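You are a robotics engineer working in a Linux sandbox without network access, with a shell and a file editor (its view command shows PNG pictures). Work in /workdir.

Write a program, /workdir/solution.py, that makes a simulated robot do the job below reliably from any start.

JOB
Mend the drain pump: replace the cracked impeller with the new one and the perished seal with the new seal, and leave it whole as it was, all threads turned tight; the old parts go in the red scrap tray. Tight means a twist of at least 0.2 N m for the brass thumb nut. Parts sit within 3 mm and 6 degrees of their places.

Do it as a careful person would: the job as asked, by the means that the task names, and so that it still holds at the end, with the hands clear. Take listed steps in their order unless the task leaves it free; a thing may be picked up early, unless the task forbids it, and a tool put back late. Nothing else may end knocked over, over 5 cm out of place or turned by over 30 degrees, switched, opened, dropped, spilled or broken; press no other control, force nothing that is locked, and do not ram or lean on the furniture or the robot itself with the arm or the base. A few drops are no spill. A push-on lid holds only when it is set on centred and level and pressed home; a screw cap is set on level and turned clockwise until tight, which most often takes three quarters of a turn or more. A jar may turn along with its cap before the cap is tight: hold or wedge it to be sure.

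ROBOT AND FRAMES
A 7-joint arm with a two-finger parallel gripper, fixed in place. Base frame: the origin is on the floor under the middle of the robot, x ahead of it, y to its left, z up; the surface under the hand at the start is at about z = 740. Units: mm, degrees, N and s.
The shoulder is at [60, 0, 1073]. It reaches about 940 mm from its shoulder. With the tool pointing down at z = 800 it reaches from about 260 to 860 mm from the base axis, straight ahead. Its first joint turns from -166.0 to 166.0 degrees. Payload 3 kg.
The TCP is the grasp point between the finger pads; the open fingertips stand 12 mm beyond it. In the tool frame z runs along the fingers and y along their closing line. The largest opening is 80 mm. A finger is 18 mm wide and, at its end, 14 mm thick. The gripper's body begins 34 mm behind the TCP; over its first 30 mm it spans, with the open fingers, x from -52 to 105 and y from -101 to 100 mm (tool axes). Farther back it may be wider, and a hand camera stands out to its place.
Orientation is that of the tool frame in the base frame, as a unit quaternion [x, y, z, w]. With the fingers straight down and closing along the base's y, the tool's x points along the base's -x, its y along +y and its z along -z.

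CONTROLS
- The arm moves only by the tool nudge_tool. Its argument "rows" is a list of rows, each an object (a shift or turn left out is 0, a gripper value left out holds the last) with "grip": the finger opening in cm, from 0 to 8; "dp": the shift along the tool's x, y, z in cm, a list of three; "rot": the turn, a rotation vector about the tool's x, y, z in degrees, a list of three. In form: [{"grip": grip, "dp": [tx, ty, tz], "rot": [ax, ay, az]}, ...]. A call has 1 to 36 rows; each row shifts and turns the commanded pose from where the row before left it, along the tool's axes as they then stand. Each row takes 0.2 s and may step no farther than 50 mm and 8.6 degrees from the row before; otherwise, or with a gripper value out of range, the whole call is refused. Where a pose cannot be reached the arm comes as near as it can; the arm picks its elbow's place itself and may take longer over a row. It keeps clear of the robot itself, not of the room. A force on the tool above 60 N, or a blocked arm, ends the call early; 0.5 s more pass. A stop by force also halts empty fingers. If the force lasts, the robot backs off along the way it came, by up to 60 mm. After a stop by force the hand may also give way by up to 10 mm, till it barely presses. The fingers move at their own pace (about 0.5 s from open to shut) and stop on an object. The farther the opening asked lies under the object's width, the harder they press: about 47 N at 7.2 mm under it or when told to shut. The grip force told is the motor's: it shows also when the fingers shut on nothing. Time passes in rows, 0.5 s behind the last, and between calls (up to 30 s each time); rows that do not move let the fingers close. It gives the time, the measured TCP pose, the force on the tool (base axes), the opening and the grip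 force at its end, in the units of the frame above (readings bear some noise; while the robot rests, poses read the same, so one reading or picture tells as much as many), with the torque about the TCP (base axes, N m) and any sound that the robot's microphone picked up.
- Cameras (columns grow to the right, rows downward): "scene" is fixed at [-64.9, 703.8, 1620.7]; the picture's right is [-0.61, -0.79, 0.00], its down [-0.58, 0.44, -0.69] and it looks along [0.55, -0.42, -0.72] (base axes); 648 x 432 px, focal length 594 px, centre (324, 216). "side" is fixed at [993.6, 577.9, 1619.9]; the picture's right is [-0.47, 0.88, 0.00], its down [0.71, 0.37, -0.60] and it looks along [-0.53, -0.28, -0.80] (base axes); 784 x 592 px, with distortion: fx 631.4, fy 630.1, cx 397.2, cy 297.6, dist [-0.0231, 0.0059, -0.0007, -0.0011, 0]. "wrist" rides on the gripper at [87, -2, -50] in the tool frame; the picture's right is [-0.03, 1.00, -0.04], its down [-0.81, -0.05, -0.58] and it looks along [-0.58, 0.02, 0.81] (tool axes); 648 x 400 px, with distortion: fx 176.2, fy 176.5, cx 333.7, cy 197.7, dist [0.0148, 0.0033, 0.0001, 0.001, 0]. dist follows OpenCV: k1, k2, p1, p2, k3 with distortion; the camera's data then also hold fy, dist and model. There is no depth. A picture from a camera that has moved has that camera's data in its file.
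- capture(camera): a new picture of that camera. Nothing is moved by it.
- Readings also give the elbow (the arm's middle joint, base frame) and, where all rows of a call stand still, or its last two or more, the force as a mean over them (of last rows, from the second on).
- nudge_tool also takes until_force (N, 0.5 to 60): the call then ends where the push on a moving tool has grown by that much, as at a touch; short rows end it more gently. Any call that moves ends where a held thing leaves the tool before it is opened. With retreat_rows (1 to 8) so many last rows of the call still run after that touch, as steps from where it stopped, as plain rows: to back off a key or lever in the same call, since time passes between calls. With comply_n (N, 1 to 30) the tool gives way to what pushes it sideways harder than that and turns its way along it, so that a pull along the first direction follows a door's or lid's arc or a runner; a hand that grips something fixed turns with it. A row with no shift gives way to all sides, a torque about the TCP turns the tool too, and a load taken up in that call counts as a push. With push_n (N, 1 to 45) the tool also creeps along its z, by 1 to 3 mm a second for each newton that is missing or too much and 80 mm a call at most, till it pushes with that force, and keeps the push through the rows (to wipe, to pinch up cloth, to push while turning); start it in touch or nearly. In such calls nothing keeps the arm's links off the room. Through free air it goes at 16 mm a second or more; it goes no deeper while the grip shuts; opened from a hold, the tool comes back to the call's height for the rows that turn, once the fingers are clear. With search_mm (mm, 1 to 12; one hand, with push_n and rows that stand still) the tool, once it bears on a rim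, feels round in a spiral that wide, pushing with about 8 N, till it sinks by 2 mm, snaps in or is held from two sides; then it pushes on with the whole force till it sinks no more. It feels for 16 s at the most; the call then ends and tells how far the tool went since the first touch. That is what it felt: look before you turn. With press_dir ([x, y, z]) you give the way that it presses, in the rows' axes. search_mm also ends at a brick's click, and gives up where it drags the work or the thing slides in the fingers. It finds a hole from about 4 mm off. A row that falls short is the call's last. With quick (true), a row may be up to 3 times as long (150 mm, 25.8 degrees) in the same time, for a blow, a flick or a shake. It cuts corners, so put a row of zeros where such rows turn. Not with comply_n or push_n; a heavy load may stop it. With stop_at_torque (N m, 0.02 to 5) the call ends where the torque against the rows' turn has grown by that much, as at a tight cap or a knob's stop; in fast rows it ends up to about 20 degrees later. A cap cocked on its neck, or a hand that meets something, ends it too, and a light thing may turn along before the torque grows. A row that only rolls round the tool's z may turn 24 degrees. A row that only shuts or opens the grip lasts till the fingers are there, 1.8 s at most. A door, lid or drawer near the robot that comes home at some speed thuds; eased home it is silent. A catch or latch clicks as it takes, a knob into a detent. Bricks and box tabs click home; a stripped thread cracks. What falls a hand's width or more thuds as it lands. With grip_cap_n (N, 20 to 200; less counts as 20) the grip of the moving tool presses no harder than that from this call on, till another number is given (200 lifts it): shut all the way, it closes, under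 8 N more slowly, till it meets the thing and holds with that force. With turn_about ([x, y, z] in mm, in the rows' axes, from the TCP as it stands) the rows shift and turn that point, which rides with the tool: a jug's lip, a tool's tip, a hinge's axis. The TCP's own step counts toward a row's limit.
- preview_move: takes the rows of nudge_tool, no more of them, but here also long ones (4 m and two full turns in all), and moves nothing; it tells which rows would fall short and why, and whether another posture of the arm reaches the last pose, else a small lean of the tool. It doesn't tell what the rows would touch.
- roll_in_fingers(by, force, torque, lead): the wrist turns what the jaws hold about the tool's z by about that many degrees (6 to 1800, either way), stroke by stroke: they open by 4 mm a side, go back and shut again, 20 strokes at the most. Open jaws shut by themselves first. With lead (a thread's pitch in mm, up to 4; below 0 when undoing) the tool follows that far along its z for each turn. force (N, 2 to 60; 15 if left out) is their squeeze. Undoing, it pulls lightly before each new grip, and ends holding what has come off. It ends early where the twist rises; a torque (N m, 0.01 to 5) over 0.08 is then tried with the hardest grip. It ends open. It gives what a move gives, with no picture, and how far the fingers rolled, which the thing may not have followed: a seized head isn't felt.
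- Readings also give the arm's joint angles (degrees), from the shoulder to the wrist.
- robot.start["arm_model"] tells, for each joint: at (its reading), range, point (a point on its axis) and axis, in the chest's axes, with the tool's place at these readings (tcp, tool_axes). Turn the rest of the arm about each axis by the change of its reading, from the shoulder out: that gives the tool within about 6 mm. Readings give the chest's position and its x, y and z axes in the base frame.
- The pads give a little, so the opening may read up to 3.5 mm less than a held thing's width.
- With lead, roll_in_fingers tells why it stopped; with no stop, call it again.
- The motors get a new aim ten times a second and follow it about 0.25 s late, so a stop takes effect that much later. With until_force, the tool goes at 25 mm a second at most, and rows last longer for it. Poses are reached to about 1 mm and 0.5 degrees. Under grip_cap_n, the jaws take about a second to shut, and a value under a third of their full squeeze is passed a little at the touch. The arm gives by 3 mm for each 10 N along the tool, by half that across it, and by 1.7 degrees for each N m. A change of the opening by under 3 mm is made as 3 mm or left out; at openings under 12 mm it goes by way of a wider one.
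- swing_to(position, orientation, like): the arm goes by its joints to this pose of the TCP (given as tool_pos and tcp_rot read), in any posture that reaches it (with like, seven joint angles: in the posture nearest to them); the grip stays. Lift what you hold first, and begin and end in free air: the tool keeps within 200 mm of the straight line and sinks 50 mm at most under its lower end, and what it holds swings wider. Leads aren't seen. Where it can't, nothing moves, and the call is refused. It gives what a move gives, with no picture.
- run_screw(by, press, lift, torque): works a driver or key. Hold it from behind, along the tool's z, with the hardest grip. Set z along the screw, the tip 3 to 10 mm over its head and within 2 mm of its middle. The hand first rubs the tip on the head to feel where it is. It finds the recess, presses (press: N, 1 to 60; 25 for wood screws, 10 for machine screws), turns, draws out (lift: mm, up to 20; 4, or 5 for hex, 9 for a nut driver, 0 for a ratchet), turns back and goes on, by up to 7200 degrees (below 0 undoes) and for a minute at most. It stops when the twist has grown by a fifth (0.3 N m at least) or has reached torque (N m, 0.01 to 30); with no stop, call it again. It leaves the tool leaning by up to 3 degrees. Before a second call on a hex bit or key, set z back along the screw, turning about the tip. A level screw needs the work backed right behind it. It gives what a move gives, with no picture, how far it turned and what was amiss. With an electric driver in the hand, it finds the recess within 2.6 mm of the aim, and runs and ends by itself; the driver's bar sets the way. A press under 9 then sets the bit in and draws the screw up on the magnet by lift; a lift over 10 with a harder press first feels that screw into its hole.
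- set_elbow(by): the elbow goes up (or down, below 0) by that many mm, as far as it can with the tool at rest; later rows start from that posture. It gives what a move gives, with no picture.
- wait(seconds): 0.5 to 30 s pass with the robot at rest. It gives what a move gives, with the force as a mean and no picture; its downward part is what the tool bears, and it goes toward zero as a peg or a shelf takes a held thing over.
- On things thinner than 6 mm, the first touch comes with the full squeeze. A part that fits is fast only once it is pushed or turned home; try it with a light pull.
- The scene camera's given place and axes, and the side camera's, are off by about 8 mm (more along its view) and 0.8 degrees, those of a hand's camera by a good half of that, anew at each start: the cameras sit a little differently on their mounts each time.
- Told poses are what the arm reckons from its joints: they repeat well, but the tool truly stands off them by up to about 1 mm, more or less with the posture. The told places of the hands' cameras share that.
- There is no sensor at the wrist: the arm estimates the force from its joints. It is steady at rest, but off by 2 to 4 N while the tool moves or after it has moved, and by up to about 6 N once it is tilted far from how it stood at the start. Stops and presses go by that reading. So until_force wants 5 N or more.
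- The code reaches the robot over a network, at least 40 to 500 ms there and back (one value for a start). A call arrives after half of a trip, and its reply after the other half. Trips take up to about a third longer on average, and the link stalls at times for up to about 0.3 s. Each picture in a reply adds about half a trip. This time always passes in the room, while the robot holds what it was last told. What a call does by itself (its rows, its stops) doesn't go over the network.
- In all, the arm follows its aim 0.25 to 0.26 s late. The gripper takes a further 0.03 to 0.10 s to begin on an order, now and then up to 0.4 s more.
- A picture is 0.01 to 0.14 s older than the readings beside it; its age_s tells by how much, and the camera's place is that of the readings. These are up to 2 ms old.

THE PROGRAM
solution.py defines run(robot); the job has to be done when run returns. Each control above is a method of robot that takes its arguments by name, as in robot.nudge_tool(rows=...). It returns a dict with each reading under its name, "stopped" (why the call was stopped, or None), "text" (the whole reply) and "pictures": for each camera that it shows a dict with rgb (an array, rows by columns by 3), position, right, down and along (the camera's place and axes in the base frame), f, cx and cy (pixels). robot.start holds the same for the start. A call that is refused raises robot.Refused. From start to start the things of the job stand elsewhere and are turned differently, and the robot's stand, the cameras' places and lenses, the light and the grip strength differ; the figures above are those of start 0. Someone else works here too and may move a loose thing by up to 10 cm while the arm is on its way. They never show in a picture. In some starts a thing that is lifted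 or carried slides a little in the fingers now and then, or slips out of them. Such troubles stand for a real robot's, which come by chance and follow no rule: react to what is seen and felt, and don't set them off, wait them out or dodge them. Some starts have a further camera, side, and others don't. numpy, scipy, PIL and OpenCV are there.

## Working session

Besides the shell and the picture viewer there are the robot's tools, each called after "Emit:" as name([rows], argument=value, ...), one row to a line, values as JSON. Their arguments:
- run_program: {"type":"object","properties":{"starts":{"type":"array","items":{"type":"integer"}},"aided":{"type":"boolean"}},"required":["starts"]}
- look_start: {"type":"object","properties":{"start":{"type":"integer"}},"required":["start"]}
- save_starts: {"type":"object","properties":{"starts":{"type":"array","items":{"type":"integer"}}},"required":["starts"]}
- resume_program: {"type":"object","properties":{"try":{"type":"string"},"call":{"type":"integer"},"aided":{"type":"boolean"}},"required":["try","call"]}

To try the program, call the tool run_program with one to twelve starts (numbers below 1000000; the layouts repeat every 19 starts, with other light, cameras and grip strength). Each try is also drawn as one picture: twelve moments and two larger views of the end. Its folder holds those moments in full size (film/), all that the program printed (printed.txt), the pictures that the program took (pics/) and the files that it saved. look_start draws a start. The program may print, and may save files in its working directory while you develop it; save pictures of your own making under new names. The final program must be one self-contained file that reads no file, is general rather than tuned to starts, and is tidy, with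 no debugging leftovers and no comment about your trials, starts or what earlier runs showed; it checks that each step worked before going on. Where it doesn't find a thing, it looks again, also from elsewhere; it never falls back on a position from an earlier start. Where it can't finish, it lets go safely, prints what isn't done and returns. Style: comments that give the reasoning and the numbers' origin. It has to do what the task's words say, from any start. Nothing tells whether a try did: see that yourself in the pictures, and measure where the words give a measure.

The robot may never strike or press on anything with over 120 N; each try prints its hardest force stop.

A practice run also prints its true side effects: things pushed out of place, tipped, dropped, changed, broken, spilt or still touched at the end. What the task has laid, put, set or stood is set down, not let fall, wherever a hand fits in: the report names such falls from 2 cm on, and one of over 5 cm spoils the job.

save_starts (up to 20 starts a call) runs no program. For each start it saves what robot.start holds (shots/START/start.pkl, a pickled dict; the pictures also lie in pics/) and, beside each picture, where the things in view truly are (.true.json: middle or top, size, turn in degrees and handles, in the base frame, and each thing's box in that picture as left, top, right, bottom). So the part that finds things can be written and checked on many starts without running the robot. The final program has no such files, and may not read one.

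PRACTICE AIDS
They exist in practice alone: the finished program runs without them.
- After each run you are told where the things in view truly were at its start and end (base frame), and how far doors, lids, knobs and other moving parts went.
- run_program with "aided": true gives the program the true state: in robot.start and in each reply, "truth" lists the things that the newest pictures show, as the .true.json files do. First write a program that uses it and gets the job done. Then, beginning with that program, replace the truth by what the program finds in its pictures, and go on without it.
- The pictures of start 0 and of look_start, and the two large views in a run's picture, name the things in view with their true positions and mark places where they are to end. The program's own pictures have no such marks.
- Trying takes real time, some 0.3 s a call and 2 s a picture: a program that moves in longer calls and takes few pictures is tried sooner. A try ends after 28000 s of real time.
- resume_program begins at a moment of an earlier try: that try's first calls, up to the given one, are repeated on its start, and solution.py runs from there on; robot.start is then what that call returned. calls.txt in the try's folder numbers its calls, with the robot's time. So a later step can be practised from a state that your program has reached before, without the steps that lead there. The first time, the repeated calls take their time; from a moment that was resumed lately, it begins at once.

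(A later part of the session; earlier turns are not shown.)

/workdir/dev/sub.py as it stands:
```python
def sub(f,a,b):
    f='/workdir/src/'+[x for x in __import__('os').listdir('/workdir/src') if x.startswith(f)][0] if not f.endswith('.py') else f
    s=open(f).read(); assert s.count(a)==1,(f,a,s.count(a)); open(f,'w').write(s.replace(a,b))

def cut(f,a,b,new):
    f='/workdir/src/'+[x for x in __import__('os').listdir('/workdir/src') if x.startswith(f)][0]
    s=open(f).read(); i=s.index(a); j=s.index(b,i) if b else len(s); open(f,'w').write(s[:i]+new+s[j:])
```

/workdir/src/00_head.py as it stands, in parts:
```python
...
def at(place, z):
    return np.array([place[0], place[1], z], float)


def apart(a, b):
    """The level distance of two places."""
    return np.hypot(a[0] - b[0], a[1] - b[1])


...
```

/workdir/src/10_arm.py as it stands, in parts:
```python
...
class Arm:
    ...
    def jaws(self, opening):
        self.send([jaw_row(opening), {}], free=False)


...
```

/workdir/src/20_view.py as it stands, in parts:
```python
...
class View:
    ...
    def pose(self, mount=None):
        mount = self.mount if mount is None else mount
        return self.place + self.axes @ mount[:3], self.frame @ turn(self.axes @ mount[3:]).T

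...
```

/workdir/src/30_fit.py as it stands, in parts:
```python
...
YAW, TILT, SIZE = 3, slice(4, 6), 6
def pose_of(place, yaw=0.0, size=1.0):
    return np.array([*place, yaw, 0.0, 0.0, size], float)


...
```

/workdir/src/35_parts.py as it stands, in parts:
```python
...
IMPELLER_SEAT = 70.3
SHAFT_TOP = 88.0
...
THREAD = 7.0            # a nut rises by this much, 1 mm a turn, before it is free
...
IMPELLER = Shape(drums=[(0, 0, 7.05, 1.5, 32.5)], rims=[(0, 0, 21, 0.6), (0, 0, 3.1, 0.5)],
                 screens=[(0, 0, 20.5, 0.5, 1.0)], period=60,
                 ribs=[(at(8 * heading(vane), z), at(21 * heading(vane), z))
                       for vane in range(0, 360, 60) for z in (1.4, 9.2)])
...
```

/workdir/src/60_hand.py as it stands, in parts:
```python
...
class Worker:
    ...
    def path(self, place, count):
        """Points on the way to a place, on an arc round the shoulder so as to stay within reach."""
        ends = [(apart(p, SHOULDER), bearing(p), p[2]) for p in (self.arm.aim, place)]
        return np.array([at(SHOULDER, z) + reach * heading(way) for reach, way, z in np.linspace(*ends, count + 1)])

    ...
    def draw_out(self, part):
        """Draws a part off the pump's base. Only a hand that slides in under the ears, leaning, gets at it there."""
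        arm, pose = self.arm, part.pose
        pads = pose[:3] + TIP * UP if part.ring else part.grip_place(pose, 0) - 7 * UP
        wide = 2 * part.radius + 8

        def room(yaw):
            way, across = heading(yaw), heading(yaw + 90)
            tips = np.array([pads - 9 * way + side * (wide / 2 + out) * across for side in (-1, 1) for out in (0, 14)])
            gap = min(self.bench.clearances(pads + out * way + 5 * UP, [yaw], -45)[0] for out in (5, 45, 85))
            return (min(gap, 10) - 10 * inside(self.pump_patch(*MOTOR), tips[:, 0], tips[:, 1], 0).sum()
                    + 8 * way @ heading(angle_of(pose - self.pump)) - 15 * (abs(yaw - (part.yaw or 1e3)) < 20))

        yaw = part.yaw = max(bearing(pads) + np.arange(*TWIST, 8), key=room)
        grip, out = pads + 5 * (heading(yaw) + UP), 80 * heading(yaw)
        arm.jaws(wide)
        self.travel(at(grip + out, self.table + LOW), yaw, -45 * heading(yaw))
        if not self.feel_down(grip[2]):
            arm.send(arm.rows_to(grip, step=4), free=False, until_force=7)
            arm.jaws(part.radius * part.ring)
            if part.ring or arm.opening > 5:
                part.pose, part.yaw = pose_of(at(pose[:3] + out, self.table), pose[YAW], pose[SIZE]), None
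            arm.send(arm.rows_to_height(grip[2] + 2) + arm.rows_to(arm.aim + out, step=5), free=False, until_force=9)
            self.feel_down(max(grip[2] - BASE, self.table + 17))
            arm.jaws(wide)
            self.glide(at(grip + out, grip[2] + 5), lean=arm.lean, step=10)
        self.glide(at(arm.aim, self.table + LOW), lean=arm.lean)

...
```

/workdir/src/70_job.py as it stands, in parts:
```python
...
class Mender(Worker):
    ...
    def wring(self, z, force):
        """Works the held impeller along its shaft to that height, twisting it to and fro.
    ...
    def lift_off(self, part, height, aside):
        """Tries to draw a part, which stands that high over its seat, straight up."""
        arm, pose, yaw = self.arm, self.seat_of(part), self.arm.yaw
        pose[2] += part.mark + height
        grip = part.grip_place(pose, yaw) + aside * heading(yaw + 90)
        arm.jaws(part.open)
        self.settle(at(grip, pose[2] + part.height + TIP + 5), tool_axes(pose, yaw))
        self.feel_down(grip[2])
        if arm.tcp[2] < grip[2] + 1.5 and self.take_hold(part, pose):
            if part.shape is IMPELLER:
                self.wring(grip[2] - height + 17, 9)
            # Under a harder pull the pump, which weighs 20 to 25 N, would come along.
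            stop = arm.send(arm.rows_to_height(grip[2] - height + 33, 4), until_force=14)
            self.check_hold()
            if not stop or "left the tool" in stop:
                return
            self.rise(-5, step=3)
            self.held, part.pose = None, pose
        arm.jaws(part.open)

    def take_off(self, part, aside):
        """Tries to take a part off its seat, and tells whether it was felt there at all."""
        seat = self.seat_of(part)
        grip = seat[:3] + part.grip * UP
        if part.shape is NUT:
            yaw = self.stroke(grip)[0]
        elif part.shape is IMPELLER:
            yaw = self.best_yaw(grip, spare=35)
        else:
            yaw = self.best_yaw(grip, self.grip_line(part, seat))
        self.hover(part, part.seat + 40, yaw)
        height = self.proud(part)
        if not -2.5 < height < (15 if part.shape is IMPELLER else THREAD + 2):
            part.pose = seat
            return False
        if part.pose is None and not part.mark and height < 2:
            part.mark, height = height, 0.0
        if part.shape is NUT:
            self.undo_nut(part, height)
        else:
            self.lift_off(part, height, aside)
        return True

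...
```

```bash
cd /workdir && cat src/00_head.py src/10_arm.py src/35_parts.py; cat dev/lg.sh
```

```text
"""Mend the drain pump: new impeller and seal in, the old ones into the scrap tray.

Lengths are in mm, angles in degrees, places in the base frame unless said otherwise.
"""
from collections import namedtuple

import cv2
import numpy as np
from scipy import ndimage
from scipy.spatial.transform import Rotation

UP = np.array([0.0, 0.0, 1.0])
SHOULDER = np.array([60.0, 0.0])
TABLE_GUESS = 740.0     # the task's figure; the pump's foot gives the true height
TIP = 12.0              # the fingertips stand this far beyond the TCP


def turn(vector):
    """The rotation matrix of a rotation vector."""
    return Rotation.from_rotvec(vector, degrees=True).as_matrix()


def turn_vector(matrix):
    return Rotation.from_matrix(matrix).as_rotvec(degrees=True)


def heading(angle):
    """The level unit vector at that angle from x."""
    return np.array([np.cos(np.radians(angle)), np.sin(np.radians(angle)), 0.0])


def angle_of(vector):
    return np.degrees(np.arctan2(vector[1], vector[0]))


def bearing(place):
    """The direction of a place as seen from the shoulder."""
    return angle_of(np.asarray(place)[:2] - SHOULDER)


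def wrap(angle, period=360.0):
    return (angle + period / 2) % period - period / 2


def at(place, z):
    return np.array([place[0], place[1], z], float)


def apart(a, b):
    """The level distance of two places."""
    return np.hypot(a[0] - b[0], a[1] - b[1])


def circle_round(place, radii):
    return np.array([place + radius * heading(angle) for radius in radii for angle in range(0, 360, 10)])


class Failed(Exception):
    """A step can't be done."""


class Blocked(Failed):
    """The hand can't get to a place."""


class Lost(Failed):
    """The part is no longer in the fingers."""


# ---------------------------------------------------------------------------------------------
# The arm
# ---------------------------------------------------------------------------------------------

def tool_axes(place, yaw, lean=0 * UP):
    """Fingers down, the hand camera looking towards `yaw`, the jaws closing across that.

    `lean` is a level vector: the way that the fingers point off the vertical, and by how many degrees.
    They lean out by as much more as it takes to reach the place. By the arm's model the wrist lies 207 mm
    up the tool and 88 mm nearer the robot, and gets 719 mm from the shoulder (at z = 1073) at full stretch.
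    """
    out = heading(bearing(place))
    while True:
        leaning = turn(np.cross(lean, UP))
        wrist = place[:3] + leaning @ (207 * UP - 88 * out)
        if lean @ out >= 40 or np.linalg.norm(wrist - at(SHOULDER, 1073)) < 712:
            return leaning @ turn(yaw * UP) @ np.diag([-1.0, 1.0, -1.0])
        lean = lean + 0.5 * out


def lean_of(axes):
    angle = np.degrees(np.arccos(min(-axes[2, 2], 1)))
    return heading(angle_of(axes[:, 2])) * angle * (angle > 1)


class Arm:
    """Moves the tool to poses in the base frame.

    Rows count from the commanded pose, which the robot doesn't tell. It is kept here as `aim`,
    and a Kalman filter mends it from the readings, since every stop leaves it a little unsure.
    """

    NOISE = np.diag([0.45 ** 2] * 3 + [0.17 ** 2] * 3)      # how far readings stray from the aim
    AFTER_STOP = np.diag([1.5 ** 2] * 3 + [1.0 ** 2] * 3)

    def __init__(self, robot):
        self.robot = robot
        self.read(robot.start if "tool_pos" in robot.start else robot.wait(seconds=0.5))
        self.take_aim()

    def read(self, reply):
        self.reply = reply
        self.tcp = np.array(reply["tool_pos"], float)
        self.axes = Rotation.from_quat(reply["tcp_rot"]).as_matrix()
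        self.opening, self.force = reply["width"], np.array(reply["contact_force"], float)

    def take_aim(self):
        self.aim, self.aim_axes, self.unsure = self.tcp, self.axes, self.AFTER_STOP
        self.last_aim = self.aim

    def mend_aim(self):
        lever = np.eye(6)
        lever[:3, 3:] = np.cross(np.radians(self.aim - self.last_aim), np.eye(3))
        unsure = lever @ self.unsure @ lever.T + 0.02 * self.NOISE
        gain = unsure @ np.linalg.inv(unsure + self.NOISE)
        change = gain @ np.r_[self.tcp - self.aim, turn_vector(self.axes @ self.aim_axes.T)]
        self.aim, self.aim_axes = self.aim + change[:3], turn(change[3:]) @ self.aim_axes
        self.last_aim, self.unsure = self.aim, unsure - gain @ unsure

    @property
    def lean(self):
        return lean_of(self.aim_axes)

    @property
    def yaw(self):
        """The yaw, counted on through the last joint's range, whose middle lies 45 degrees left of the bearing."""
        upright = turn(np.cross(UP, self.lean)) @ self.aim_axes
        middle = bearing(self.aim) + 45
        return middle + wrap(angle_of(-upright[:, 0]) - middle)

    def row(self, place, rotation):
        """One row, rounded as the robot rounds it, so that the aim stays true."""
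        shift, rotation = np.round((place - self.aim) @ self.aim_axes / 10, 2), np.round(rotation, 1)
        self.aim, self.aim_axes = self.aim + self.aim_axes @ shift * 10, self.aim_axes @ turn(rotation)
        return {"dp": shift.tolist(), "rot": rotation.tolist()}

    def rows_to(self, place, axes=None, step=40.0):
        start = self.aim
        rotation = np.zeros(3) if axes is None else turn_vector(self.aim_axes.T @ axes)
        count = int(max(np.ceil(np.linalg.norm(place - start) / step), np.ceil(np.linalg.norm(rotation) / 8.4), 1))
        return [self.row(start + (place - start) * (i + 1) / count, rotation / count) for i in range(count)]

    def rows_rolling(self, angle, shift=0 * UP, step=23.9):
        """Rows that roll the tool clockwise as seen from above. Shifting next to nothing, they may turn 24 degrees."""
        start, count = self.aim, int(max(np.ceil(abs(angle) / step), 1))
        turned = np.round(np.linspace(0, angle, count + 1), 1)
        return [self.row(start + shift * (i + 1) / count, (turned[i + 1] - turned[i]) * UP) for i in range(count)]

    def rows_to_height(self, z, step=40.0):
        return self.rows_to(at(self.aim, z), step=step)

    def send(self, rows, free=True, **options):
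        """Runs the rows and tells why they stopped, if they did. `free`: the tool touches nothing at their end."""
        for first in range(0, len(rows), 36):
            self.read(self.robot.nudge_tool(rows=rows[first:first + 36], **options))
            stop = self.reply["stopped"]
            if stop and "row's line" in stop:       # a touch; all guarded moves here are upright
                self.aim = at(self.aim, self.tcp[2])
                self.unsure = self.unsure + np.diag([0, 0, 1.0, 0, 0, 0])
            elif stop:
                self.take_aim()
            if stop:
                return stop
        off = np.linalg.norm(self.tcp - self.aim) * free
        if off > 5:                     # after rows that fall short, the robot counts from where it got to
            self.take_aim()
        elif free:
            self.mend_aim()
        return "it fell short" if off > 20 else None

    def raise_elbow(self):
        """Turns of the hand make the elbow creep sideways and down, until it would cramp the arm."""
        if abs((self.reply["elbow"] - at(SHOULDER, 0)) @ heading(bearing(self.tcp) + 90)) > 90:
            self.read(self.robot.set_elbow(by=300))
            self.take_aim()

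    def jaws(self, opening):
        self.send([jaw_row(opening), {}], free=False)


def jaw_row(opening):
    return {"grip": round(float(np.clip(opening, 0, 80)) / 10, 2)}


class Brass(Shape):
    """Many things have round edges, so a nut must also be yellower than what lies round it."""

    def yellowness(self, view, pixels):
        """About 1.1 for brass and 0.5 at most for tables. The copper coils and the tray are too red to count."""
        _, red, blue = np.moveaxis(sample(view.tones, pixels), -1, 0)
        return -blue - 2 * np.maximum(red - 0.45, 0)

    def evidence(self, view, pixels):
        spots = cv2.morphologyEx(self.yellowness(view, pixels), cv2.MORPH_TOPHAT, disc(12))
        return super().evidence(view, pixels) * np.minimum(cv2.dilate(spots, disc(2)), 0.5)

    def likeness(self, views, pose):
        circles = placed(circle_round(14 * UP, (8, 27)), pose).reshape(2, -1, 3)        # on it, and round it
        contrasts = [np.subtract(*np.median(self.yellowness(view, view.project(circles)), 1))
                     for view in views if sample(view.clear, view.project(circles))[0].mean() > 0.5]
        return super().likeness(views, pose) * np.clip(np.median(contrasts or [0]) / 0.3, 0, 1)


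# The pump's make, measured from pictures, at size 1. All its parts scale together.
STUD = 55.0             # from the pump's axis to either stud
BASE = 12.0             # the base plate's top; heights are above the pump's foot
SHOULDER_TOP = 80.0     # the seal lies here, round a low lip
COVER_SEAT = 87.0
NUT_SEAT = 93.0
STUD_TOP = 110.0
SPOUT_TOP = 127.6
IMPELLER_SEAT = 70.3
SHAFT_TOP = 88.0
SEAL_HEIGHT = 7.0
MOTOR = (104.0, 68.0)   # its length, with the coils, and its width
THREAD = 7.0            # a nut rises by this much, 1 mm a turn, before it is free

NUT = Brass(drums=[(0, 0, 13.6, 5, 16.8), (0, 0, 7.9, 0.2, 5)], rims=[(0, 0, 3.1, 16.8), (0, 0, 3.1, 0.2)], period=0)
COVER = Shape(drums=[(0, 0, 33, 0.6, 5.8), (0, 0, 15.8, 5.8, 40), (0, 0, 16.3, 34.6, 37.8)],
              blocks=[(0, 0, 68, 12, 0.6, 5.8)],
              rims=[(0, 0, 11.5, 40), (-STUD, 0, 3.6, 5.8), (STUD, 0, 3.6, 5.8)])
POST = Shape(drums=[(0, 0, 6.7, SHOULDER_TOP, COVER_SEAT), (0, 0, 2.9, COVER_SEAT, 109.2)])
BODY = Shape(drums=[(0, 0, 32, 69.5, SHOULDER_TOP)], screens=[(0, 0, 35, 30, BASE, 48)],
             blocks=[(0, 0, 90, 65, 2, BASE), (0, 0, 65, 10.1, 70.3, SHOULDER_TOP)])
BODY = BODY + POST.shifted(-STUD, 0) + POST.shifted(STUD, 0)
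PUMP = BODY + COVER.shifted(0, COVER_SEAT) + NUT.shifted(-STUD, NUT_SEAT) + NUT.shifted(STUD, NUT_SEAT)
IMPELLER = Shape(drums=[(0, 0, 7.05, 1.5, 32.5)], rims=[(0, 0, 21, 0.6), (0, 0, 3.1, 0.5)],
                 screens=[(0, 0, 20.5, 0.5, 1.0)], period=60,
                 ribs=[(at(8 * heading(vane), z), at(21 * heading(vane), z))
                       for vane in range(0, 360, 60) for z in (1.4, 9.2)])
SEAL = Ring(rims=[(0, 0, radius, z) for radius in (24.6, 28.9) for z in (1.6, 7.0)], period=0)
BLUE_SEAL = BlueRing(rims=[(0, 0, 26.7, 4.3)], period=0)

# For parts that may tumble when they fall: where on their axis they are then held,
# and for each way that they come to rest, their tilt and how high that point then lies.
TUMBLES = {NUT: (11, {90: 13.8, 180: 6}), IMPELLER: (29, {118: 8.5})}


class Part:
    """A part of the pump: how it looks, how it is held, and where it lay when last seen.

    The jaws close on `width`, `side` from the part's axis, with their tips `depth` under its top.
    """

    def __init__(self, name, shape, size, radius, height, width, depth, seat, stud=0.0, side=0.0):
        self.name, self.shape, self.seat, self.stud = name, shape, seat, stud
        self.radius, self.height, self.width, self.side = radius * size, height * size, width * size, side * size
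        self.depth, self.grip = depth, self.height - depth + TIP        # grip: the TCP's height over its foot
        self.ring = shape in (SEAL, BLUE_SEAL)
        self.soft = self.ring and not side          # held across, a seal gives way without any force to feel
        if self.soft:
            self.shut, self.open = self.width - 4, self.width + 9       # that holds it and leaves it nearly round
        elif self.ring:
            self.shut, self.open = 1.0, 10.3        # the inner finger just fits between the wall and the shaft
        else:
            self.shut, self.open = 0.0, self.width + 14
        self.least = {NUT: 0.26, COVER: 0.24}.get(shape, 0.165)         # about 60 % of its usual likeness
        self.mark = 0.0         # how much higher than by the make its top is felt when it is seated
        self.pose = None        # None while it is on the pump or in the hand
        self.yaw = None         # the hand's yaw when it set the part down
        self.in_hand = None     # its foot in tool axes, and its yaw less the tool's

    def grip_place(self, pose, yaw):
        """Where the TCP holds the part that lies at that pose. The pads bear 8 mm beyond the TCP."""
        if is_tumbled(pose):
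            return placed(TUMBLES[self.shape][0] * UP, pose) + 7 * UP
        pads = self.side * heading(yaw + 90) + (self.grip - 8) * UP
        return pose[:3] + turn([*pose[TILT], 0]) @ pads + 8 * UP

    def tumbled_poses(self, upright):
        """The ways that it could lie tumbled where it was thought to stand."""
        held, rests = TUMBLES.get(self.shape, (0, {}))
        for tilt, height in rests.items():
            for way in range(0, 360, 30 if tilt < 180 else 360):
                pose = pose_of(0 * UP, way, upright[SIZE])
                pose[TILT] = tilt * heading(way)[:2]
                pose[:3] = upright[:3] - at(placed(12 * UP, pose), placed(held * UP, pose)[2] - height * pose[SIZE])
                yield pose
#!/bin/bash
# lg.sh RUN START [from-regex [n]] : compact log
f=/workdir/runs/$(printf %03d $((10#$1)))_start$2/log.txt
sed -e 's/^ *//' $f | awk -v p="${3:-.}" '$0~p{on=1} on' | grep -v -e '^> take_hold' -e '^< take_hold True' -e '^< best_yaw' -e '^> bring' -e '^> take_out' -e '^< feel_down' -e '^> map_bench' | sed -E -e 's/ +/ /g; s/\[ /[/g; s/, /,/g; s/ 0\. 0\. [01]\.[0-9]* *\]/]/; s/ q .*(STOP)/ \1/; s/ q -?[0-9.]+ -?[0-9.]+//' -e "s/\{'until_force': *([0-9]+)[.0]*\}/u\1/" | { [ -z "$T" ] && sed -E 's/ T:[^ ]*//g' || cat; } | head -${4:-40} | cut -c1-${W:-170}
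```

```bash
cd /workdir && T=1 dev/lg.sh 42 35 '.' 400 | grep -n -E 'proud|measure_pump|take_off|calib' | head -30; T=1 dev/lg.sh 42 35 '^> measure_pump' 25
```

```text
26:> measure_pump 4v
70:> take_off thumb nut 0
75:> proud thumb nut
81:< proud 0.83
126:< take_off True
138:> take_off thumb nut 0
144:> proud thumb nut
150:< proud 1.93
195:< take_off True
207:> take_off cover 0
211:> proud cover
218:< proud 2.27
228:< take_off True
248:> take_off cracked impeller 0
252:> proud cracked impeller
258:< proud 1.78
289:< take_off True
312:> take_off perished seal 0
316:> proud perished seal
323:< proud 2.17
334:< take_off True
397:> proud new impeller
> measure_pump 4v
#9 t21.9 n10 [359.7,459.2,966.3] [-0.2 0.1 56.5] F [0.9,-0.6,2.1] Tz 0.07 w 79.9 g 0.0 
#10 v005 T:d-pump[373.0,472.0,736.0,840.0]y-120t0 T:p-cover[373.0,472.0,818.0,856.0]y-120t0 T:b-nut[347.0,427.0,824.0,840.0]y-120t0 T:c-impeller[373.0,472.0,802.0,835.0]y
#11 t24.6 n6 [371.4,475.5,890.6] [0.2 -0.1 -3.6] F [-0.3,-2.2,1.1] Tz 0.17 w 79.9 g 0.0 
#12 v006 T:d-pump[373.0,472.0,736.0,840.0]y-120t0 T:p-cover[373.0,472.0,818.0,856.0]y-120t0 T:b-nut[399.0,518.0,824.0,840.0]y-120t0 T:b-nut[347.0,427.0,824.0,840.0]y-120t
#13 t26.8 n6 [371.1,475.7,890.7] [0.2 -0. 107.2] F [-0.9,-2.3,-0.6] Tz 0.05 w 79.9 g 0.1 
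#14 v007 T:d-pump[373.0,472.0,736.0,840.0]y-120t0 T:p-cover[373.0,472.0,818.0,856.0]y-120t0 T:b-nut[399.0,518.0,824.0,840.0]y-120t0 T:b-nut[347.0,427.0,824.0,840.0]y-120t
#15 t29.1 n6 [370.5,475.2,890.6] [0. 0.1 -143. ] F [-1.7,-1.3,0.9] Tz -0.18 w 79.9 g 0.0 
#16 v008 T:d-pump[373.0,472.0,736.0,840.0]y-120t0 T:p-cover[373.0,472.0,818.0,856.0]y-120t0 T:b-nut[399.0,518.0,824.0,840.0]y-120t0 T:b-nut[347.0,427.0,824.0,840.0]y-120t
#17 t31.9 n2 [370.4,475.4,890.7] [0. 0.1 -143.3] F [-1.5,-1.8,0.4] Tz -0.18 w 16.3 g 0.1 
#18 t34.1 n8 [371.9,473.2,878.1] [0. -0.2 56.3] F [0.1,-2.5,0.4] Tz 0.03 w 16.3 g 0.1 
> feel_down 858.09
#19 t36.4 n9 u6 [372.1,473.0,867.5] [-0.1 -0.1 56.6] F [-0.5,-2.8,4.2] Tz 0.06 w 16.3 g 0.1 STOP in row 8: touch
PUMP [372.33 472.85 734.91 60.22] mount [2.33 -5.53 6.55 -0.44 0.02 -0.24]
> look_from_above [368.3 708.7]
#20 t42.5 n18 [348.9,663.3,1085.3] [-0. 10. 66.3] F [-1.7,-1.4,0.2] Tz 0.07 w 16.3 g 0.0 
#21 t44.0 n2 [348.9,663.3,1085.3] [-0. 10. 66.3] F [-1.7,-1.4,0.2] Tz 0.08 w 79.9 g 0.0 
#22 v009
> find_part new seal 5v . 746.91
L 5v [537.49 214.66 746.18 -0.] 0.42
L 5v [571.02 178.44 746.89 0.] 0.06
L 5v [503.24 250.3 745.59 0.] 0.06
L 5v [503.29 180.86 746.56 0.] 0.04
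L 5v [573.71 248.43 747.18 0.] 0.05
L 5v [528.02 166.37 747.58 0.] 0.05
```

```bash
cd /workdir && grep -E 'PUMP|< proud|> proud' runs/042_start35/log.txt | cut -c1-150 | head -50; grep -B3 '< proud' runs/042_start35/log.txt | grep touch | cut -c1-130 | head -12
```

```text
 PUMP [372.33 472.85 734.91  60.22   0.     0.     0.95] mount [ 2.33 -5.53  6.55 -0.44  0.02 -0.24]
    > proud thumb nut
    < proud 0.83
    > proud thumb nut
    < proud 1.93
    > proud cover
    < proud 2.27
    > proud cracked impeller
    < proud 1.78
    > proud perished seal
    < proud 2.17
  > proud new impeller
  < proud 0.00
  > proud new seal
  < proud 2.47
  > proud new seal
  < proud 2.37
  > proud new seal
  < proud 2.37
  > proud new seal
  < proud 2.47
  > proud new seal
  < proud 2.57
      #31 t66.5 n8 {'until_force': 6.0} [346.2, 427.5, 851.7] [  0.1   0.  -38.7] F [0.0, -1.9, 0.9] Tz -0.02 w 9.4 g 0.4 q 2.1 95
      #69 t162.3 n8 {'until_force': 6.0} [398.9, 517.4, 852.8] [  0.    0.  -38.2] F [-0.5, 1.0, 1.2] Tz 0.11 w 9.6 g 0.2 q 117.2 
      #107 t257.6 n4 {'until_force': 6.0} [371.1, 473.9, 869.2] [ -0.1  -0.  150.3] F [-0.6, -1.4, 2.4] Tz 0.05 w 12.7 g 0.2 q 128
      #127 t293.8 n8 {'until_force': 6.0} [372.2, 474.2, 848.2] [ 0.1 -0.2 66.5] F [0.0, -1.8, 2.9] Tz 0.17 w 0.0 g 41.5 q 131.0 -
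      #171 t360.1 n4 {'until_force': 6.0} [372.0, 473.1, 831.3] [ 0.1  0.1 60.5] F [-0.5, -2.2, 1.1] Tz 0.15 w 37.7 g 0.1 q 133.8 
    #211 t428.1 n8 {'until_force': 6.0} [371.8, 473.7, 848.2] [ 0.  -0.3 31.8] F [-1.0, -2.2, 0.4] Tz -0.08 w 0.0 g 46.0 q 125.0 -
    #249 t486.1 n4 {'until_force': 6.0} [371.3, 474.0, 831.6] [ -0.    0.3 105.1] F [-0.9, -2.5, 0.9] Tz -0.15 w 37.7 g 0.1 q 143.
    #269 t512.0 n4 {'until_force': 6.0} [371.3, 474.4, 831.5] [ -0.   -0.2 105.7] F [0.8, 0.4, 0.7] Tz -0.04 w 37.7 g 0.0 q 143.5 
    #290 t538.9 n4 {'until_force': 6.0} [371.9, 473.6, 831.5] [  0.    0.  105.3] F [-1.3, -3.4, 3.6] Tz -0.05 w 37.9 g 0.1 q 143.
    #310 t565.0 n4 {'until_force': 6.0} [371.4, 473.5, 831.6] [  0.   -0.3 105.5] F [0.6, -2.4, 2.4] Tz 0.05 w 37.7 g 0.0 q 142.2 
    #328 t588.3 n4 {'until_force': 6.0} [371.4, 473.4, 831.7] [  0.1  -0.3 105.4] F [0.1, -2.6, 2.2] Tz -0.14 w 37.7 g 0.0 q 141.8
```

```bash
cd /workdir && dev/lg.sh 42 32 '^> take_off cracked' 75 | cut -c1-150; grep -n -B6 -A3 -i 'STOP.*force' runs/042_start32/log.txt | grep -v '^.*L [0-9]v' | cut -c1-220 | head -30
```

```text
> take_off cracked impeller 0
#122 t305.0 n12 [514.1,474.8,881.6] [-0.3 0. 56.5] F [-0.7,-0.4,2.3] Tz -0.03 w 79.6 g 0.0 
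#123 v016
L 1v [513.79 475.28 740.47 32.24] 0.38
> proud cracked impeller
#124 t306.6 n1 [514.3,474.5,868.8] [-0.2 -0. 56.4] F [-2.5,0.3,1.8] Tz -0.05 w 79.6 g 0.0 
#125 t308.3 n2 [514.1,475.7,868.8] [-0.2 -0. 56.4] F [-1.4,0.3,1.2] Tz -0.1 w 0.0 g 49.7 
> feel_down 850.48
#126 t310.8 n8 u6 [514.1,475.5,856.7] [-0.2 -0. 56.4] F [-0.8,0.4,1.1] Tz 0.11 w 0.0 g 49.1 STOP in row 8: touch
#127 t311.9 n1 [514.3,475.3,862.8] [-0.2 -0. 56.4] F [-0.2,0.9,0.1] Tz -0.07 w 0.0 g 50.0 
< proud 0.22
> lift_off cracked impeller 0.00 0
#128 t313.3 n2 [514.3,475.3,862.7] [0.4 0.2 56.5] F [-0.6,0.4,0.7] Tz 0.01 w 27.1 g 0.1 
> settle [513.79 475.28 861.7 ] M
#129 t314.3 n1 [514.2,475.6,861.6] [0.4 0.2 56.5] F [-0.9,0.7,-0.1] Tz -0.09 w 27.1 g 0.0 
#130 t315.8 n3 [513.8,475.7,861.6] [-0.3 0. 56.5] F [-0.4,0.5,0.4] Tz -0.12 w 27.1 g 0.1 
#131 t317.2 n3 [513.9,475.9,861.8] [-0.3 0. 56.5] F [-0.7,0.3,-0.5] Tz -0.17 w 27.1 g 0.1 
#132 t318.6 n3 [513.5,475.0,861.5] [-0.3 0. 56.5] F [-1.4,1.1,-0.6] Tz -0.1 w 27.1 g 0.0 
#133 t320.1 n3 [514.2,475.7,861.5] [-0.3 0. 56.5] F [-0.4,0.2,0.4] Tz -0.13 w 27.1 g 0.1 
#134 t321.5 n3 [513.8,475.2,861.5] [0.3 0.1 56.4] F [-0.3,-0.6,-0.5] Tz -0.03 w 27.1 g 0.1 
> feel_down 842.20
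#135 t323.9 n8 u6 [513.8,475.0,841.9] [0.4 0.2 56.4] F [-1.0,1.9,2.1] Tz -0.03 w 27.1 g 0.0 
#136 t325.4 n2 [513.9,474.9,842.0] [0.2 0.1 56.4] F [-0.7,1.6,2.0] Tz -0.05 w 12.5 g 65.4 
in_hand ([-0.33 -0. 31.87],-24.16)
> wring 859.20 9
#137 t326.8 n3 [513.7,475.0,842.5] [-0.1 0. 21.3] F [-0.3,0.0,-7.5] Tz -0.11 w 12.5 g 65.1 
#138 t328.4 n4 [513.7,475.3,844.1] [0. 0. 91.3] F [-1.5,0.1,-4.4] Tz -0.06 w 12.5 g 64.6 
#139 t330.3 n4 [514.1,475.1,845.1] [0. 0.2 21.4] F [-0.7,-0.6,-4.2] Tz 0.05 w 12.5 g 64.7 
#140 t332.0 n4 [513.9,474.4,846.3] [0.2 -0. 91.2] F [-1.1,1.5,-5.1] Tz -0.09 w 12.5 g 65.2 
#141 t333.6 n4 [513.5,474.9,846.9] [0.4 0.2 21.3] F [0.0,0.3,-3.9] Tz -0.12 w 12.5 g 65.0 
#142 t335.3 n4 [513.8,474.4,848.2] [0.3 -0. 91.6] F [-0.1,1.4,-5.3] Tz -0.11 w 12.5 g 65.2 
#143 t336.9 n4 [514.2,474.8,849.1] [0.2 -0. 21.2] F [1.8,1.2,-3.3] Tz 0.06 w 12.5 g 64.6 
#144 t338.9 n4 [513.8,474.6,850.3] [0.2 -0.2 91.3] F [-1.3,1.1,-5.9] Tz -0.14 w 12.5 g 64.5 
#145 t340.6 n4 [514.3,474.2,850.8] [0.5 0. 21.3] F [-0.5,3.2,-3.2] Tz -0.07 w 12.5 g 64.6 
#146 t342.2 n4 [513.8,474.7,852.0] [-0. -0.2 91.5] F [-0.6,0.2,-4.9] Tz -0.18 w 12.5 g 65.0 
#147 t343.8 n4 [514.5,474.4,852.8] [0.2 0.1 21.2] F [-0.9,0.8,-4.5] Tz -0.21 w 12.5 g 64.6 
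#148 t345.5 n4 [513.6,474.5,854.2] [-0.1 -0.2 91.5] F [-1.3,-1.7,-2.9] Tz 0.1 w 12.5 g 65.5 
#149 t347.1 n4 [513.6,474.0,855.5] [0.4 -0.2 20.7] F [-1.1,4.0,-4.0] Tz -0.15 w 12.5 g 64.9 
#150 t348.8 n4 [513.9,474.3,857.4] [-0. -0.2 91.5] F [-0.2,2.5,-2.4] Tz 0.05 w 12.5 g 65.0 
#151 t350.5 n4 [514.0,474.4,859.7] [0.4 0. 21.2] F [-2.1,-0.1,0.6] Tz -0.15 w 12.5 g 65.4 
#152 t351.9 n3 [513.6,474.4,859.7] [0.1 -0.1 56.5] F [1.1,0.2,-0.7] Tz 0.04 w 12.5 g 64.4 
#153 t353.4 n4 u14 [513.5,474.4,860.2] [0.1 -0.1 56.4] F [-0.1,1.6,-1.1] Tz -0.06 w 12.5 g 64.9 STOP in row 3: touch
#154 t354.7 n2 [513.6,474.5,859.4] [0.1 -0.1 56.4] F [-1.7,-0.1,6.2] Tz -0.06 w 12.5 g 65.1 
#155 t356.5 n2 [513.6,474.5,859.3] [0.1 -0.1 56.4] F [0.0,1.6,-0.7] Tz -0.06 w 26.4 g 0.0 
< take_off True
> take_off cracked impeller -0.00
#156 t357.6 n1 [513.5,474.7,877.9] [0.1 -0.1 61.3] F [-0.5,1.3,0.1] Tz -0.12 w 26.4 g 0.1 
#157 v017
L 1v [513. 474.5 740.47 32.41] 0.36
> proud cracked impeller
#158 t359.2 n1 [513.6,474.7,884.8] [0.3 -0. 61.2] F [-1.0,1.0,0.2] Tz -0.21 w 26.4 g 0.1 
#159 t360.6 n2 [513.6,474.7,884.7] [0.3 -0. 61.2] F [-1.1,1.1,0.3] Tz -0.21 w 0.0 g 43.7 
> feel_down 850.70
#160 t362.8 n15 u6 [513.9,474.6,873.8] [0.3 -0. 61.2] F [-0.9,0.7,2.0] Tz 0.0 w 0.0 g 43.5 STOP in row 7: touch
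#161 t364.3 n10 u6 [513.8,475.1,873.8] [0.3 -0. 61.2] F [-0.7,0.5,1.3] Tz -0.12 w 0.0 g 43.2 STOP in row 3: touch
#162 t365.3 n1 [513.2,474.3,879.2] [0.3 -0. 61.2] F [-0.1,0.4,-0.2] Tz -0.26 w 0.0 g 43.7 
< proud 17.10
< take_off False
> seek cracked impeller
#163 t367.4 n6 [513.9,475.3,881.0] [0.2 -0.1 32.5] F [0.0,0.7,2.4] Tz 0.04 w 0.0 g 43.7 
#164 t368.8 n2 [514.0,475.1,880.4] [0.1 0.1 32.6] F [-0.2,1.5,1.8] Tz 0.04 w 49.7 g 0.1 
#165 v018
> spot cracked impeller [513.79 475.28 809.91 32.24] 1v
L 1v [515.76 475.6 821.92 35.3 -3.59 2.2 0.99] 0.21
L 1v [515.76 475.6 821.92 35.3 -3.59 2.2 0.99] 0.21
> look_from_above [448.69 537.43 809.91]
#166 t373.2 n15 [460.1,553.1,1090.4] [-0.1 19.3 54. ] F [-2.0,0.5,0.2] Tz 0.08 w 49.7 g 0.0 
#167 t374.7 n2 [460.1,553.1,1090.3] [-0.1 19.3 54. ] F [-2.0,0.5,0.3] Tz 0.08 w 79.6 g 0.1 
#168 v019
> look_from_above [578.88 413.13 809.91]
#169 t377.7 n8 [594.7,425.0,1090.5] [0. 19.3 38.5] F [-0.7,0.8,1.5] Tz 0.01 w 79.6 g 0.0 
#170 v020
> find_part cracked impeller 2v . 744.47 ()
L 2v [566.56 463.75 747.9 2.29] 0.21
L 2v [535.4 469.44 748.89 32.31] 0.15
546-    #208 t473.4 n24  [431.8, 356.0, 915.4] [   0.1   44.9 -130.1] F [0.3, -0.9, -0.4] Tz -0.19 w 49.9 g 0.1 q 75.1 -81.4 
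547-    > feel_down 765.33
548-     #209 t481.4 n36 {'until_force': 6.0} [431.7, 356.3, 826.8] [   0.1   44.9 -130.3] F [-0.9, -0.1, 1.2] Tz -0.2 w 49.9 g 0.2 q 63.7 -79.2 
549-     #210 t487.3 n25 {'until_force': 6.0} [431.2, 356.3, 765.2] [   0.1   44.9 -130.3] F [-1.1, -1.7, -0.1] Tz -0.16 w 49.9 g 0.1 q 56.7 -77.4 
550-    < feel_down False
551-    #211 t490.8 n20 {'until_force': 7} [461.9, 390.9, 765.6] [  -0.1   44.9 -130.2] F [1.3, 0.7, -0.2] Tz -0.09 w 49.9 g 0.0 q 55.7 -80.7 STOP in row 13: touch
552:    #212 t492.1 n2  [460.8, 388.4, 769.0] [   0.3   44.7 -130.3] F [-1.1, -2.2, 1.8] Tz -0.03 w 0.0 g 0.0 q 56.0 -80.7 STOP in row 1:  the force on the tool passed its limit at 60 N (the readings are from after the s
553-    #213 t493.6 n18 {'until_force': 9} [460.5, 388.4, 769.0] [   0.2   44.8 -130.2] F [-0.5, -0.8, 2.3] Tz -0.06 w 0.0 g 0.1 q 56.0 -80.4 STOP in row 3:  touch
554-    > feel_down 757.47
555-     #214 t494.9 n5 {'until_force': 6.0} [460.4, 388.1, 769.1] [   0.2   44.8 -130.2] F [0.2, -0.1, 0.3] Tz -0.06 w 0.0 g 0.2 q 55.9 -80.4 STOP in row 2:  touch
```

```bash
cd /workdir && python3 - <<'E'
import sys; sys.path.insert(0,'dev')
from sub import *
sub('70','self.wring(grip[2] - height + 17, 9)','self.wring(grip[2] - height + SHAFT_TOP - IMPELLER_SEAT + 4, 9)')
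sub('70','(15 if part.shape is IMPELLER else THREAD + 2)','(SHAFT_TOP - IMPELLER_SEAT if part.shape is IMPELLER else THREAD) + 3')
sub('70','if part.pose is None and not part.mark and height < 2:','if part.pose is None and not part.mark and height < 4:')
sub('60','''            arm.jaws(part.radius * part.ring)
            if part.ring or arm.opening > 5:
                part.pose, part.yaw = pose_of(at(pose[:3] + out, self.table), pose[YAW], pose[SIZE]), None
''','''            if apart(arm.tcp, grip) < 15:       # stopped sooner, the jaws would close on the pump
                arm.jaws(part.radius * part.ring)
                if part.ring or arm.opening > 5:
                    part.pose, part.yaw = pose_of(at(pose[:3] + out, self.table), pose[YAW], pose[SIZE]), None
''')
E
cat src/20_view.py src/50_map.py
```

```text
# ---------------------------------------------------------------------------------------------
# Pictures
# ---------------------------------------------------------------------------------------------

def sample(image, pixels):
    """An image's values at an (n, m, 2) array of pixels; zero outside it."""
    pixels = np.asarray(pixels, np.float32)
    return cv2.remap(image, pixels[..., 0], pixels[..., 1], cv2.INTER_LINEAR)


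def blur(image, sigma):
    return cv2.GaussianBlur(np.asarray(image, np.float32), (0, 0), sigma)


def disc(radius):
    return cv2.getStructuringElement(cv2.MORPH_ELLIPSE, (2 * radius + 1,) * 2)


class View:
    """A picture of the hand camera, with the tool's pose and opening at that time.

    `mount` is the shift and turn (tool axes) by which the camera truly sits off its told place.
    All views share that array, so a better estimate of it also mends the earlier views.
    """

    def __init__(self, picture, tcp, axes, opening, mount):
        self.tcp, self.axes, self.opening, self.mount = tcp, axes, opening, mount
        self.place = np.array(picture["position"], float)
        self.frame = np.array([picture[key] for key in ("right", "down", "along")], float)
        self.focal = np.array([picture["f"], picture.get("fy", picture["f"])], float)
        self.centre = np.array([picture["cx"], picture["cy"]], float) - 0.5     # pixels' middles
        self.lens = np.array(picture.get("dist", np.zeros(5)), float)
        # Logarithms make an edge count alike in light and shade; the offset tames grain in the dark.
        red, green, blue = np.log(blur(picture["rgb"], 0.8) + 14.0).transpose(2, 0, 1)
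        self.tones = np.dstack([(red + green + blue) / 3, blur(red - green, 0.7),
                                blur(blue - (red + green) / 2, 0.7)])           # light, redness, blueness
        self.slope_x = cv2.Scharr(self.tones, -1, 1, 0) / 32
        self.slope_y = cv2.Scharr(self.tones, -1, 0, 1) / 32
        self.slope = np.sqrt((self.slope_x ** 2 + self.slope_y ** 2).sum(2))
        self.grain = float(np.median(self.slope))
        self.clear = self.clear_of_hand()

    def pose(self, mount=None):
        mount = self.mount if mount is None else mount
        return self.place + self.axes @ mount[:3], self.frame @ turn(self.axes @ mount[3:]).T

    def project(self, points, mount=None):
        """The pixels of points; those far outside the field of view land off the picture."""
        eye, frame = self.pose(mount)
        local = (points - eye) @ frame.T
        depth = np.maximum(local[..., 2], 1e-3)
        x, y = local[..., 0] / depth, local[..., 1] / depth
        r2 = np.minimum(x * x + y * y, 6.0)
        k1, k2, p1, p2, k3 = self.lens
        radial = 1 + r2 * (k1 + r2 * (k2 + r2 * k3))
        pixels = np.stack([x * radial + 2 * p1 * x * y + p2 * (r2 + 2 * x * x),
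                           y * radial + 2 * p2 * x * y + p1 * (r2 + 2 * y * y)], -1) * self.focal + self.centre
        folded = 1 + r2 * (3 * k1 + r2 * (5 * k2 + r2 * 7 * k3)) < 0.2         # the lens formula turns back
        pixels[(r2 >= 6.0) | folded] = -1e3
        return pixels

    def clear_of_hand(self):
        """1 where the picture shows the room, 0 on the fingers, the gripper's body and the border."""
        clear = np.zeros(self.slope.shape, np.float32)
        clear[3:-3, 3:-3] = 1
        half = self.opening / 2
        solids = [[(x, y, -32) for x in (-45, -20, 10) for y in np.linspace(-100, 100, 21)]]
        for side in (-1, 1):
            pad = [(10, -1, 13), (10, 15, 13), (10, -1, -9), (10, 20, -9)]
            link = [(10, 6, -5), (10, 20, -5), (14, 12, -36), (14, 58, -36)]
            solids += [[(s * x, side * (half + y), z) for x, y, z in part for s in (-1, 1)] for part in (pad, link)]
        for solid in solids:
            pixels = self.project(self.tcp + np.array(solid, float) @ self.axes.T)
            pixels = pixels[pixels[:, 0] > -1e3].astype(np.int32)
            if len(pixels) > 2:
                cv2.fillConvexPoly(clear, cv2.convexHull(pixels), 0)
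        # Until the mount is known the fingers may show 8 mm off, at 100 mm from the camera.
        margin = int(self.focal[0] * (0.01 if self.mount.any() else 0.08))
        return cv2.erode(clear, disc(margin), borderType=cv2.BORDER_REPLICATE)

    def edge_strength(self, pixels, normals):
        """From 0 to 1: how clearly an edge runs through each pixel (n, m, 2) square to its normal (n, 2)."""
        sx, sy = sample(self.slope_x, pixels), sample(self.slope_y, pixels)
        nx, ny = normals[:, 0, None, None], normals[:, 1, None, None]
        across = np.linalg.norm(sx * nx + sy * ny, axis=-1)
        along = np.linalg.norm(sy * nx - sx * ny, axis=-1)
        step = np.maximum(across - 0.7 * along, 0)
        return step / (step + 0.02 + 2 * self.grain)


class Plan:
    """A level grid of square cells round some places."""

    def __init__(self, places, margin, step):
        places = np.array([place[:2] for place in places])
        self.corner, self.step = places.min(0) - margin, step
        x, y = (np.arange(low, high, step) for low, high in zip(self.corner, places.max(0) + margin + step))
        self.x, self.y = np.meshgrid(x, y)
        self.shape = self.x.shape

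    def points(self, z):
        return np.dstack([self.x, self.y, np.full(self.shape, z)])

    def read(self, layer, places):
        """A layer's values in the cells nearest to the places."""
        cells = np.round((np.asarray(places)[..., :2] - self.corner) / self.step).astype(int)
        return layer[np.clip(cells[..., 1], 0, self.shape[0] - 1), np.clip(cells[..., 0], 0, self.shape[1] - 1)]

    def distance(self, place):
        return np.hypot(self.x - place[0], self.y - place[1])


# ---------------------------------------------------------------------------------------------
# The table: where it is bare, and how tall the things on it are
# ---------------------------------------------------------------------------------------------

TALL = 300.0            # a big bottle
TRAY_RIM, TRAY_FLOOR, BOARD_TOP, RAIL_TOP = 26.0, 4.0, 6.0, 12.0

Patch = namedtuple("Patch", "middle length width yaw filled")


def plan_tones(views, plan, z):
    """The tones of a level plane, as the median of the views that show each cell; zero where none does."""
    layers = []
    for view in views:
        pixels = view.project(plan.points(z))
        layers.append(np.ma.masked_array(sample(view.tones, pixels),
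                                         np.dstack([sample(view.clear, pixels) < 0.99] * 3)))
    return np.ma.median(np.ma.stack(layers), 0).filled(0).astype(np.float32)


def table_pixels(view, seeds):
    """1 where the view shows bare table: smooth, of the table's hue, and joined to the seed points."""
    pixels = view.project(seeds)[:, None]
    pixels = pixels[sample(view.clear, pixels)[:, 0] > 0.99]
    bare = np.zeros(view.clear.shape, np.uint8)
    if len(pixels) < 10:
        return bare
    hue = blur(view.tones, 1.5)[..., 1:]
    # Shadows have soft borders and things have sharp ones, so only the slope's fine part counts.
    sharp = np.sqrt(sum(((blur(slope, 1.0) - blur(slope, 4.0)) ** 2).sum(2) for slope in (view.slope_x, view.slope_y)))
    smooth = (sharp < 0.005 + 2.4 * np.median(sample(sharp, pixels))) & (view.clear > 0)
    usual = np.median(sample(hue, pixels)[:, 0], 0)
    for _ in range(3):                  # the hue drifts with the light: follow it outwards
        like = smooth & (np.linalg.norm(hue - usual, axis=2) < 0.055)
        like = cv2.morphologyEx(cv2.medianBlur(like.astype(np.uint8), 3), cv2.MORPH_OPEN, disc(3))
        count, labels = cv2.connectedComponents(like)
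        hits = np.bincount(labels[tuple(np.round(pixels[:, 0, ::-1]).astype(int).T)], minlength=count)
        bare = like * (hits[labels] >= 4).astype(np.uint8)
        weight = cv2.blur(bare.astype(np.float32), (201, 201))[..., None]
        usual = (cv2.blur(hue * bare[..., None], (201, 201)) + 1e-3 * usual) / (weight + 1e-3)
    return cv2.dilate(bare, disc(2))    # give back what the edges' width took


def patches(plan, mask):
    """Each patch of a mask as the rectangle round it: (middle, length, width, yaw of its length, share filled)."""
    found = []
    for contour in cv2.findContours(mask.astype(np.uint8), cv2.RETR_EXTERNAL, cv2.CHAIN_APPROX_SIMPLE)[0]:
        middle, (a, b), angle = cv2.minAreaRect(contour)
        found.append(Patch(plan.corner + plan.step * np.array(middle), plan.step * max(a, b), plan.step * min(a, b),
                           angle + (90 if a < b else 0), cv2.contourArea(contour) / max(a * b, 1)))
    return found


def inside(patch, x, y, margin):
    cos, sin, _ = heading(patch.yaw)
    x, y = x - patch.middle[0], y - patch.middle[1]
    return (abs(x * cos + y * sin) < patch.length / 2 + margin) & (abs(y * cos - x * sin) < patch.width / 2 + margin)


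def find_tray(views, plan, table, share=0.8):
    """The red rectangle of about 170 x 120 mm, or None. That share of its length, width and area must show."""
    tones = plan_tones(views, plan, table + TRAY_RIM - 6)
    # The tray's redness is about 0.75, or 0.55 under a sheen; tables and wood have 0.33 at most, orange has less blue.
    for limit in (0.58, 0.45):
        red = (tones[..., 1] > limit) & (tones[..., 2] > -0.45 - 0.8 * tones[..., 1])
        red = ndimage.binary_opening(ndimage.binary_fill_holes(ndimage.binary_closing(red)), disc(3))
        trays = [p for p in patches(plan, red)
                 if 170 * share < p.length < 215 and 120 * share < p.width < 160 and p.filled > share]
        if trays:
            return max(trays, key=lambda p: p.filled * p.length * p.width)
    return None


def find_board(views, seal, table):
    """The wooden board of about 200 x 130 mm under the new seal, or None."""
    plan = Plan([seal], 220, 3)
    hue = blur(plan_tones(views, plan, table + BOARD_TOP), 1.0)[..., 1:]
    wood = np.linalg.norm(hue - np.median(plan.read(hue, circle_round(seal, (38, 44))), 0), axis=2) < 0.085
    wood = cv2.morphologyEx((wood | (plan.distance(seal) < 38)).astype(np.uint8), cv2.MORPH_OPEN, disc(2))
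    boards = [p for p in patches(plan, wood) if 160 < p.length < 240 and 100 < p.width < 165 and inside(p, *seal[:2], 0)]
    return boards[0] if boards else None


class Bench:
    """A plan of the table. Pictures from above tell heights poorly, so whatever isn't known counts as tall."""

    # The hand in tool axes: the underside of the fingers' carriage and of the camera, and the back up to the wrist.
    HAND = np.array([(x, y, -34) for x in np.linspace(-52, 112, 13) for y in np.linspace(-101, 101, 17)
                     if abs(y) < 52 or -40 < x < 35] + [(-52, y, -z) for y in (-50, 0, 50) for z in range(70, 260, 30)])

    def __init__(self, views, places, table, pump_shape, pump):
        self.plan, self.table = Plan(places, 340, 5), table
        seeds = np.vstack([circle_round(at(place, table), (140, 200)) for place in places])
        points = self.plan.points(table)
        bare, seen = 0, 0
        for view in views:
            pixels = view.project(points)
            hidden = pump_shape.hides(local(points.reshape(-1, 3), pump), local(view.pose()[0], pump))
            shown = (sample(view.clear, pixels) > 0.99) & ~ndimage.binary_dilation(hidden.reshape(self.plan.shape), iterations=2)
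            bare, seen = bare + shown * (sample(table_pixels(view, seeds), pixels) > 0), seen + shown
        # A thing hides its foot from all views and the table behind it from some, and may fool one by its colour.
        self.bare = (bare > 0) & (bare > 0.3 * seen)
        wide = cv2.morphologyEx(self.bare.astype(np.uint8), cv2.MORPH_OPEN, disc(5))
        top = np.zeros(self.plan.shape, np.uint8)
        if wide.any():
            cv2.fillConvexPoly(top, cv2.convexHull(np.argwhere(wide)[:, ::-1]), 1)
        self.top = cv2.erode(top, disc(2)) > 0
        self.heights = np.where(self.top & ~self.bare, TALL, 0.0)

    def name(self, cells, rim, height):
        """Gives a known thing's cells their height; `rim` are the cells that it may have hidden too."""
        self.heights[rim & (self.heights == TALL)] = 0
        self.heights[cells] = np.maximum(self.heights[cells], height)

    def drop_specks(self):
        """Slivers under 15 mm wide are shadows and seams, not things."""
        tall = self.heights == TALL
        self.heights[tall & ~ndimage.binary_opening(tall, np.ones((3, 3)))] = 0

    def room(self, height, parts=()):
        """For each cell, the distance to the nearest thing that stands higher than that over the table."""
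        taken = self.heights > height
        for part in parts:
            if part.pose[2] + part.height - self.table > height:
                taken = taken | (self.plan.distance(part.pose) < part.radius)
        if not taken.any():
            return np.full(self.plan.shape, 1e3)
        return self.plan.step * (ndimage.distance_transform_edt(~taken) - ndimage.distance_transform_edt(taken))

    def clearances(self, place, yaws, nod=0.0):
        """The gap beside the hand at each of these yaws, with its fingers leaning ahead by `nod`."""
        points = np.array([place + self.HAND @ tool_axes(place, yaw, nod * heading(yaw)).T for yaw in yaws])
        heights = np.unique(self.heights)
        passed = heights[np.clip(np.searchsorted(heights, points[..., 2] - self.table - 2) - 1, 0, None)]
        gaps = np.zeros(passed.shape)
        for height in np.unique(passed):
            gaps[passed == height] = self.plan.read(self.room(height), points[passed == height])
        return gaps.min(1)
```

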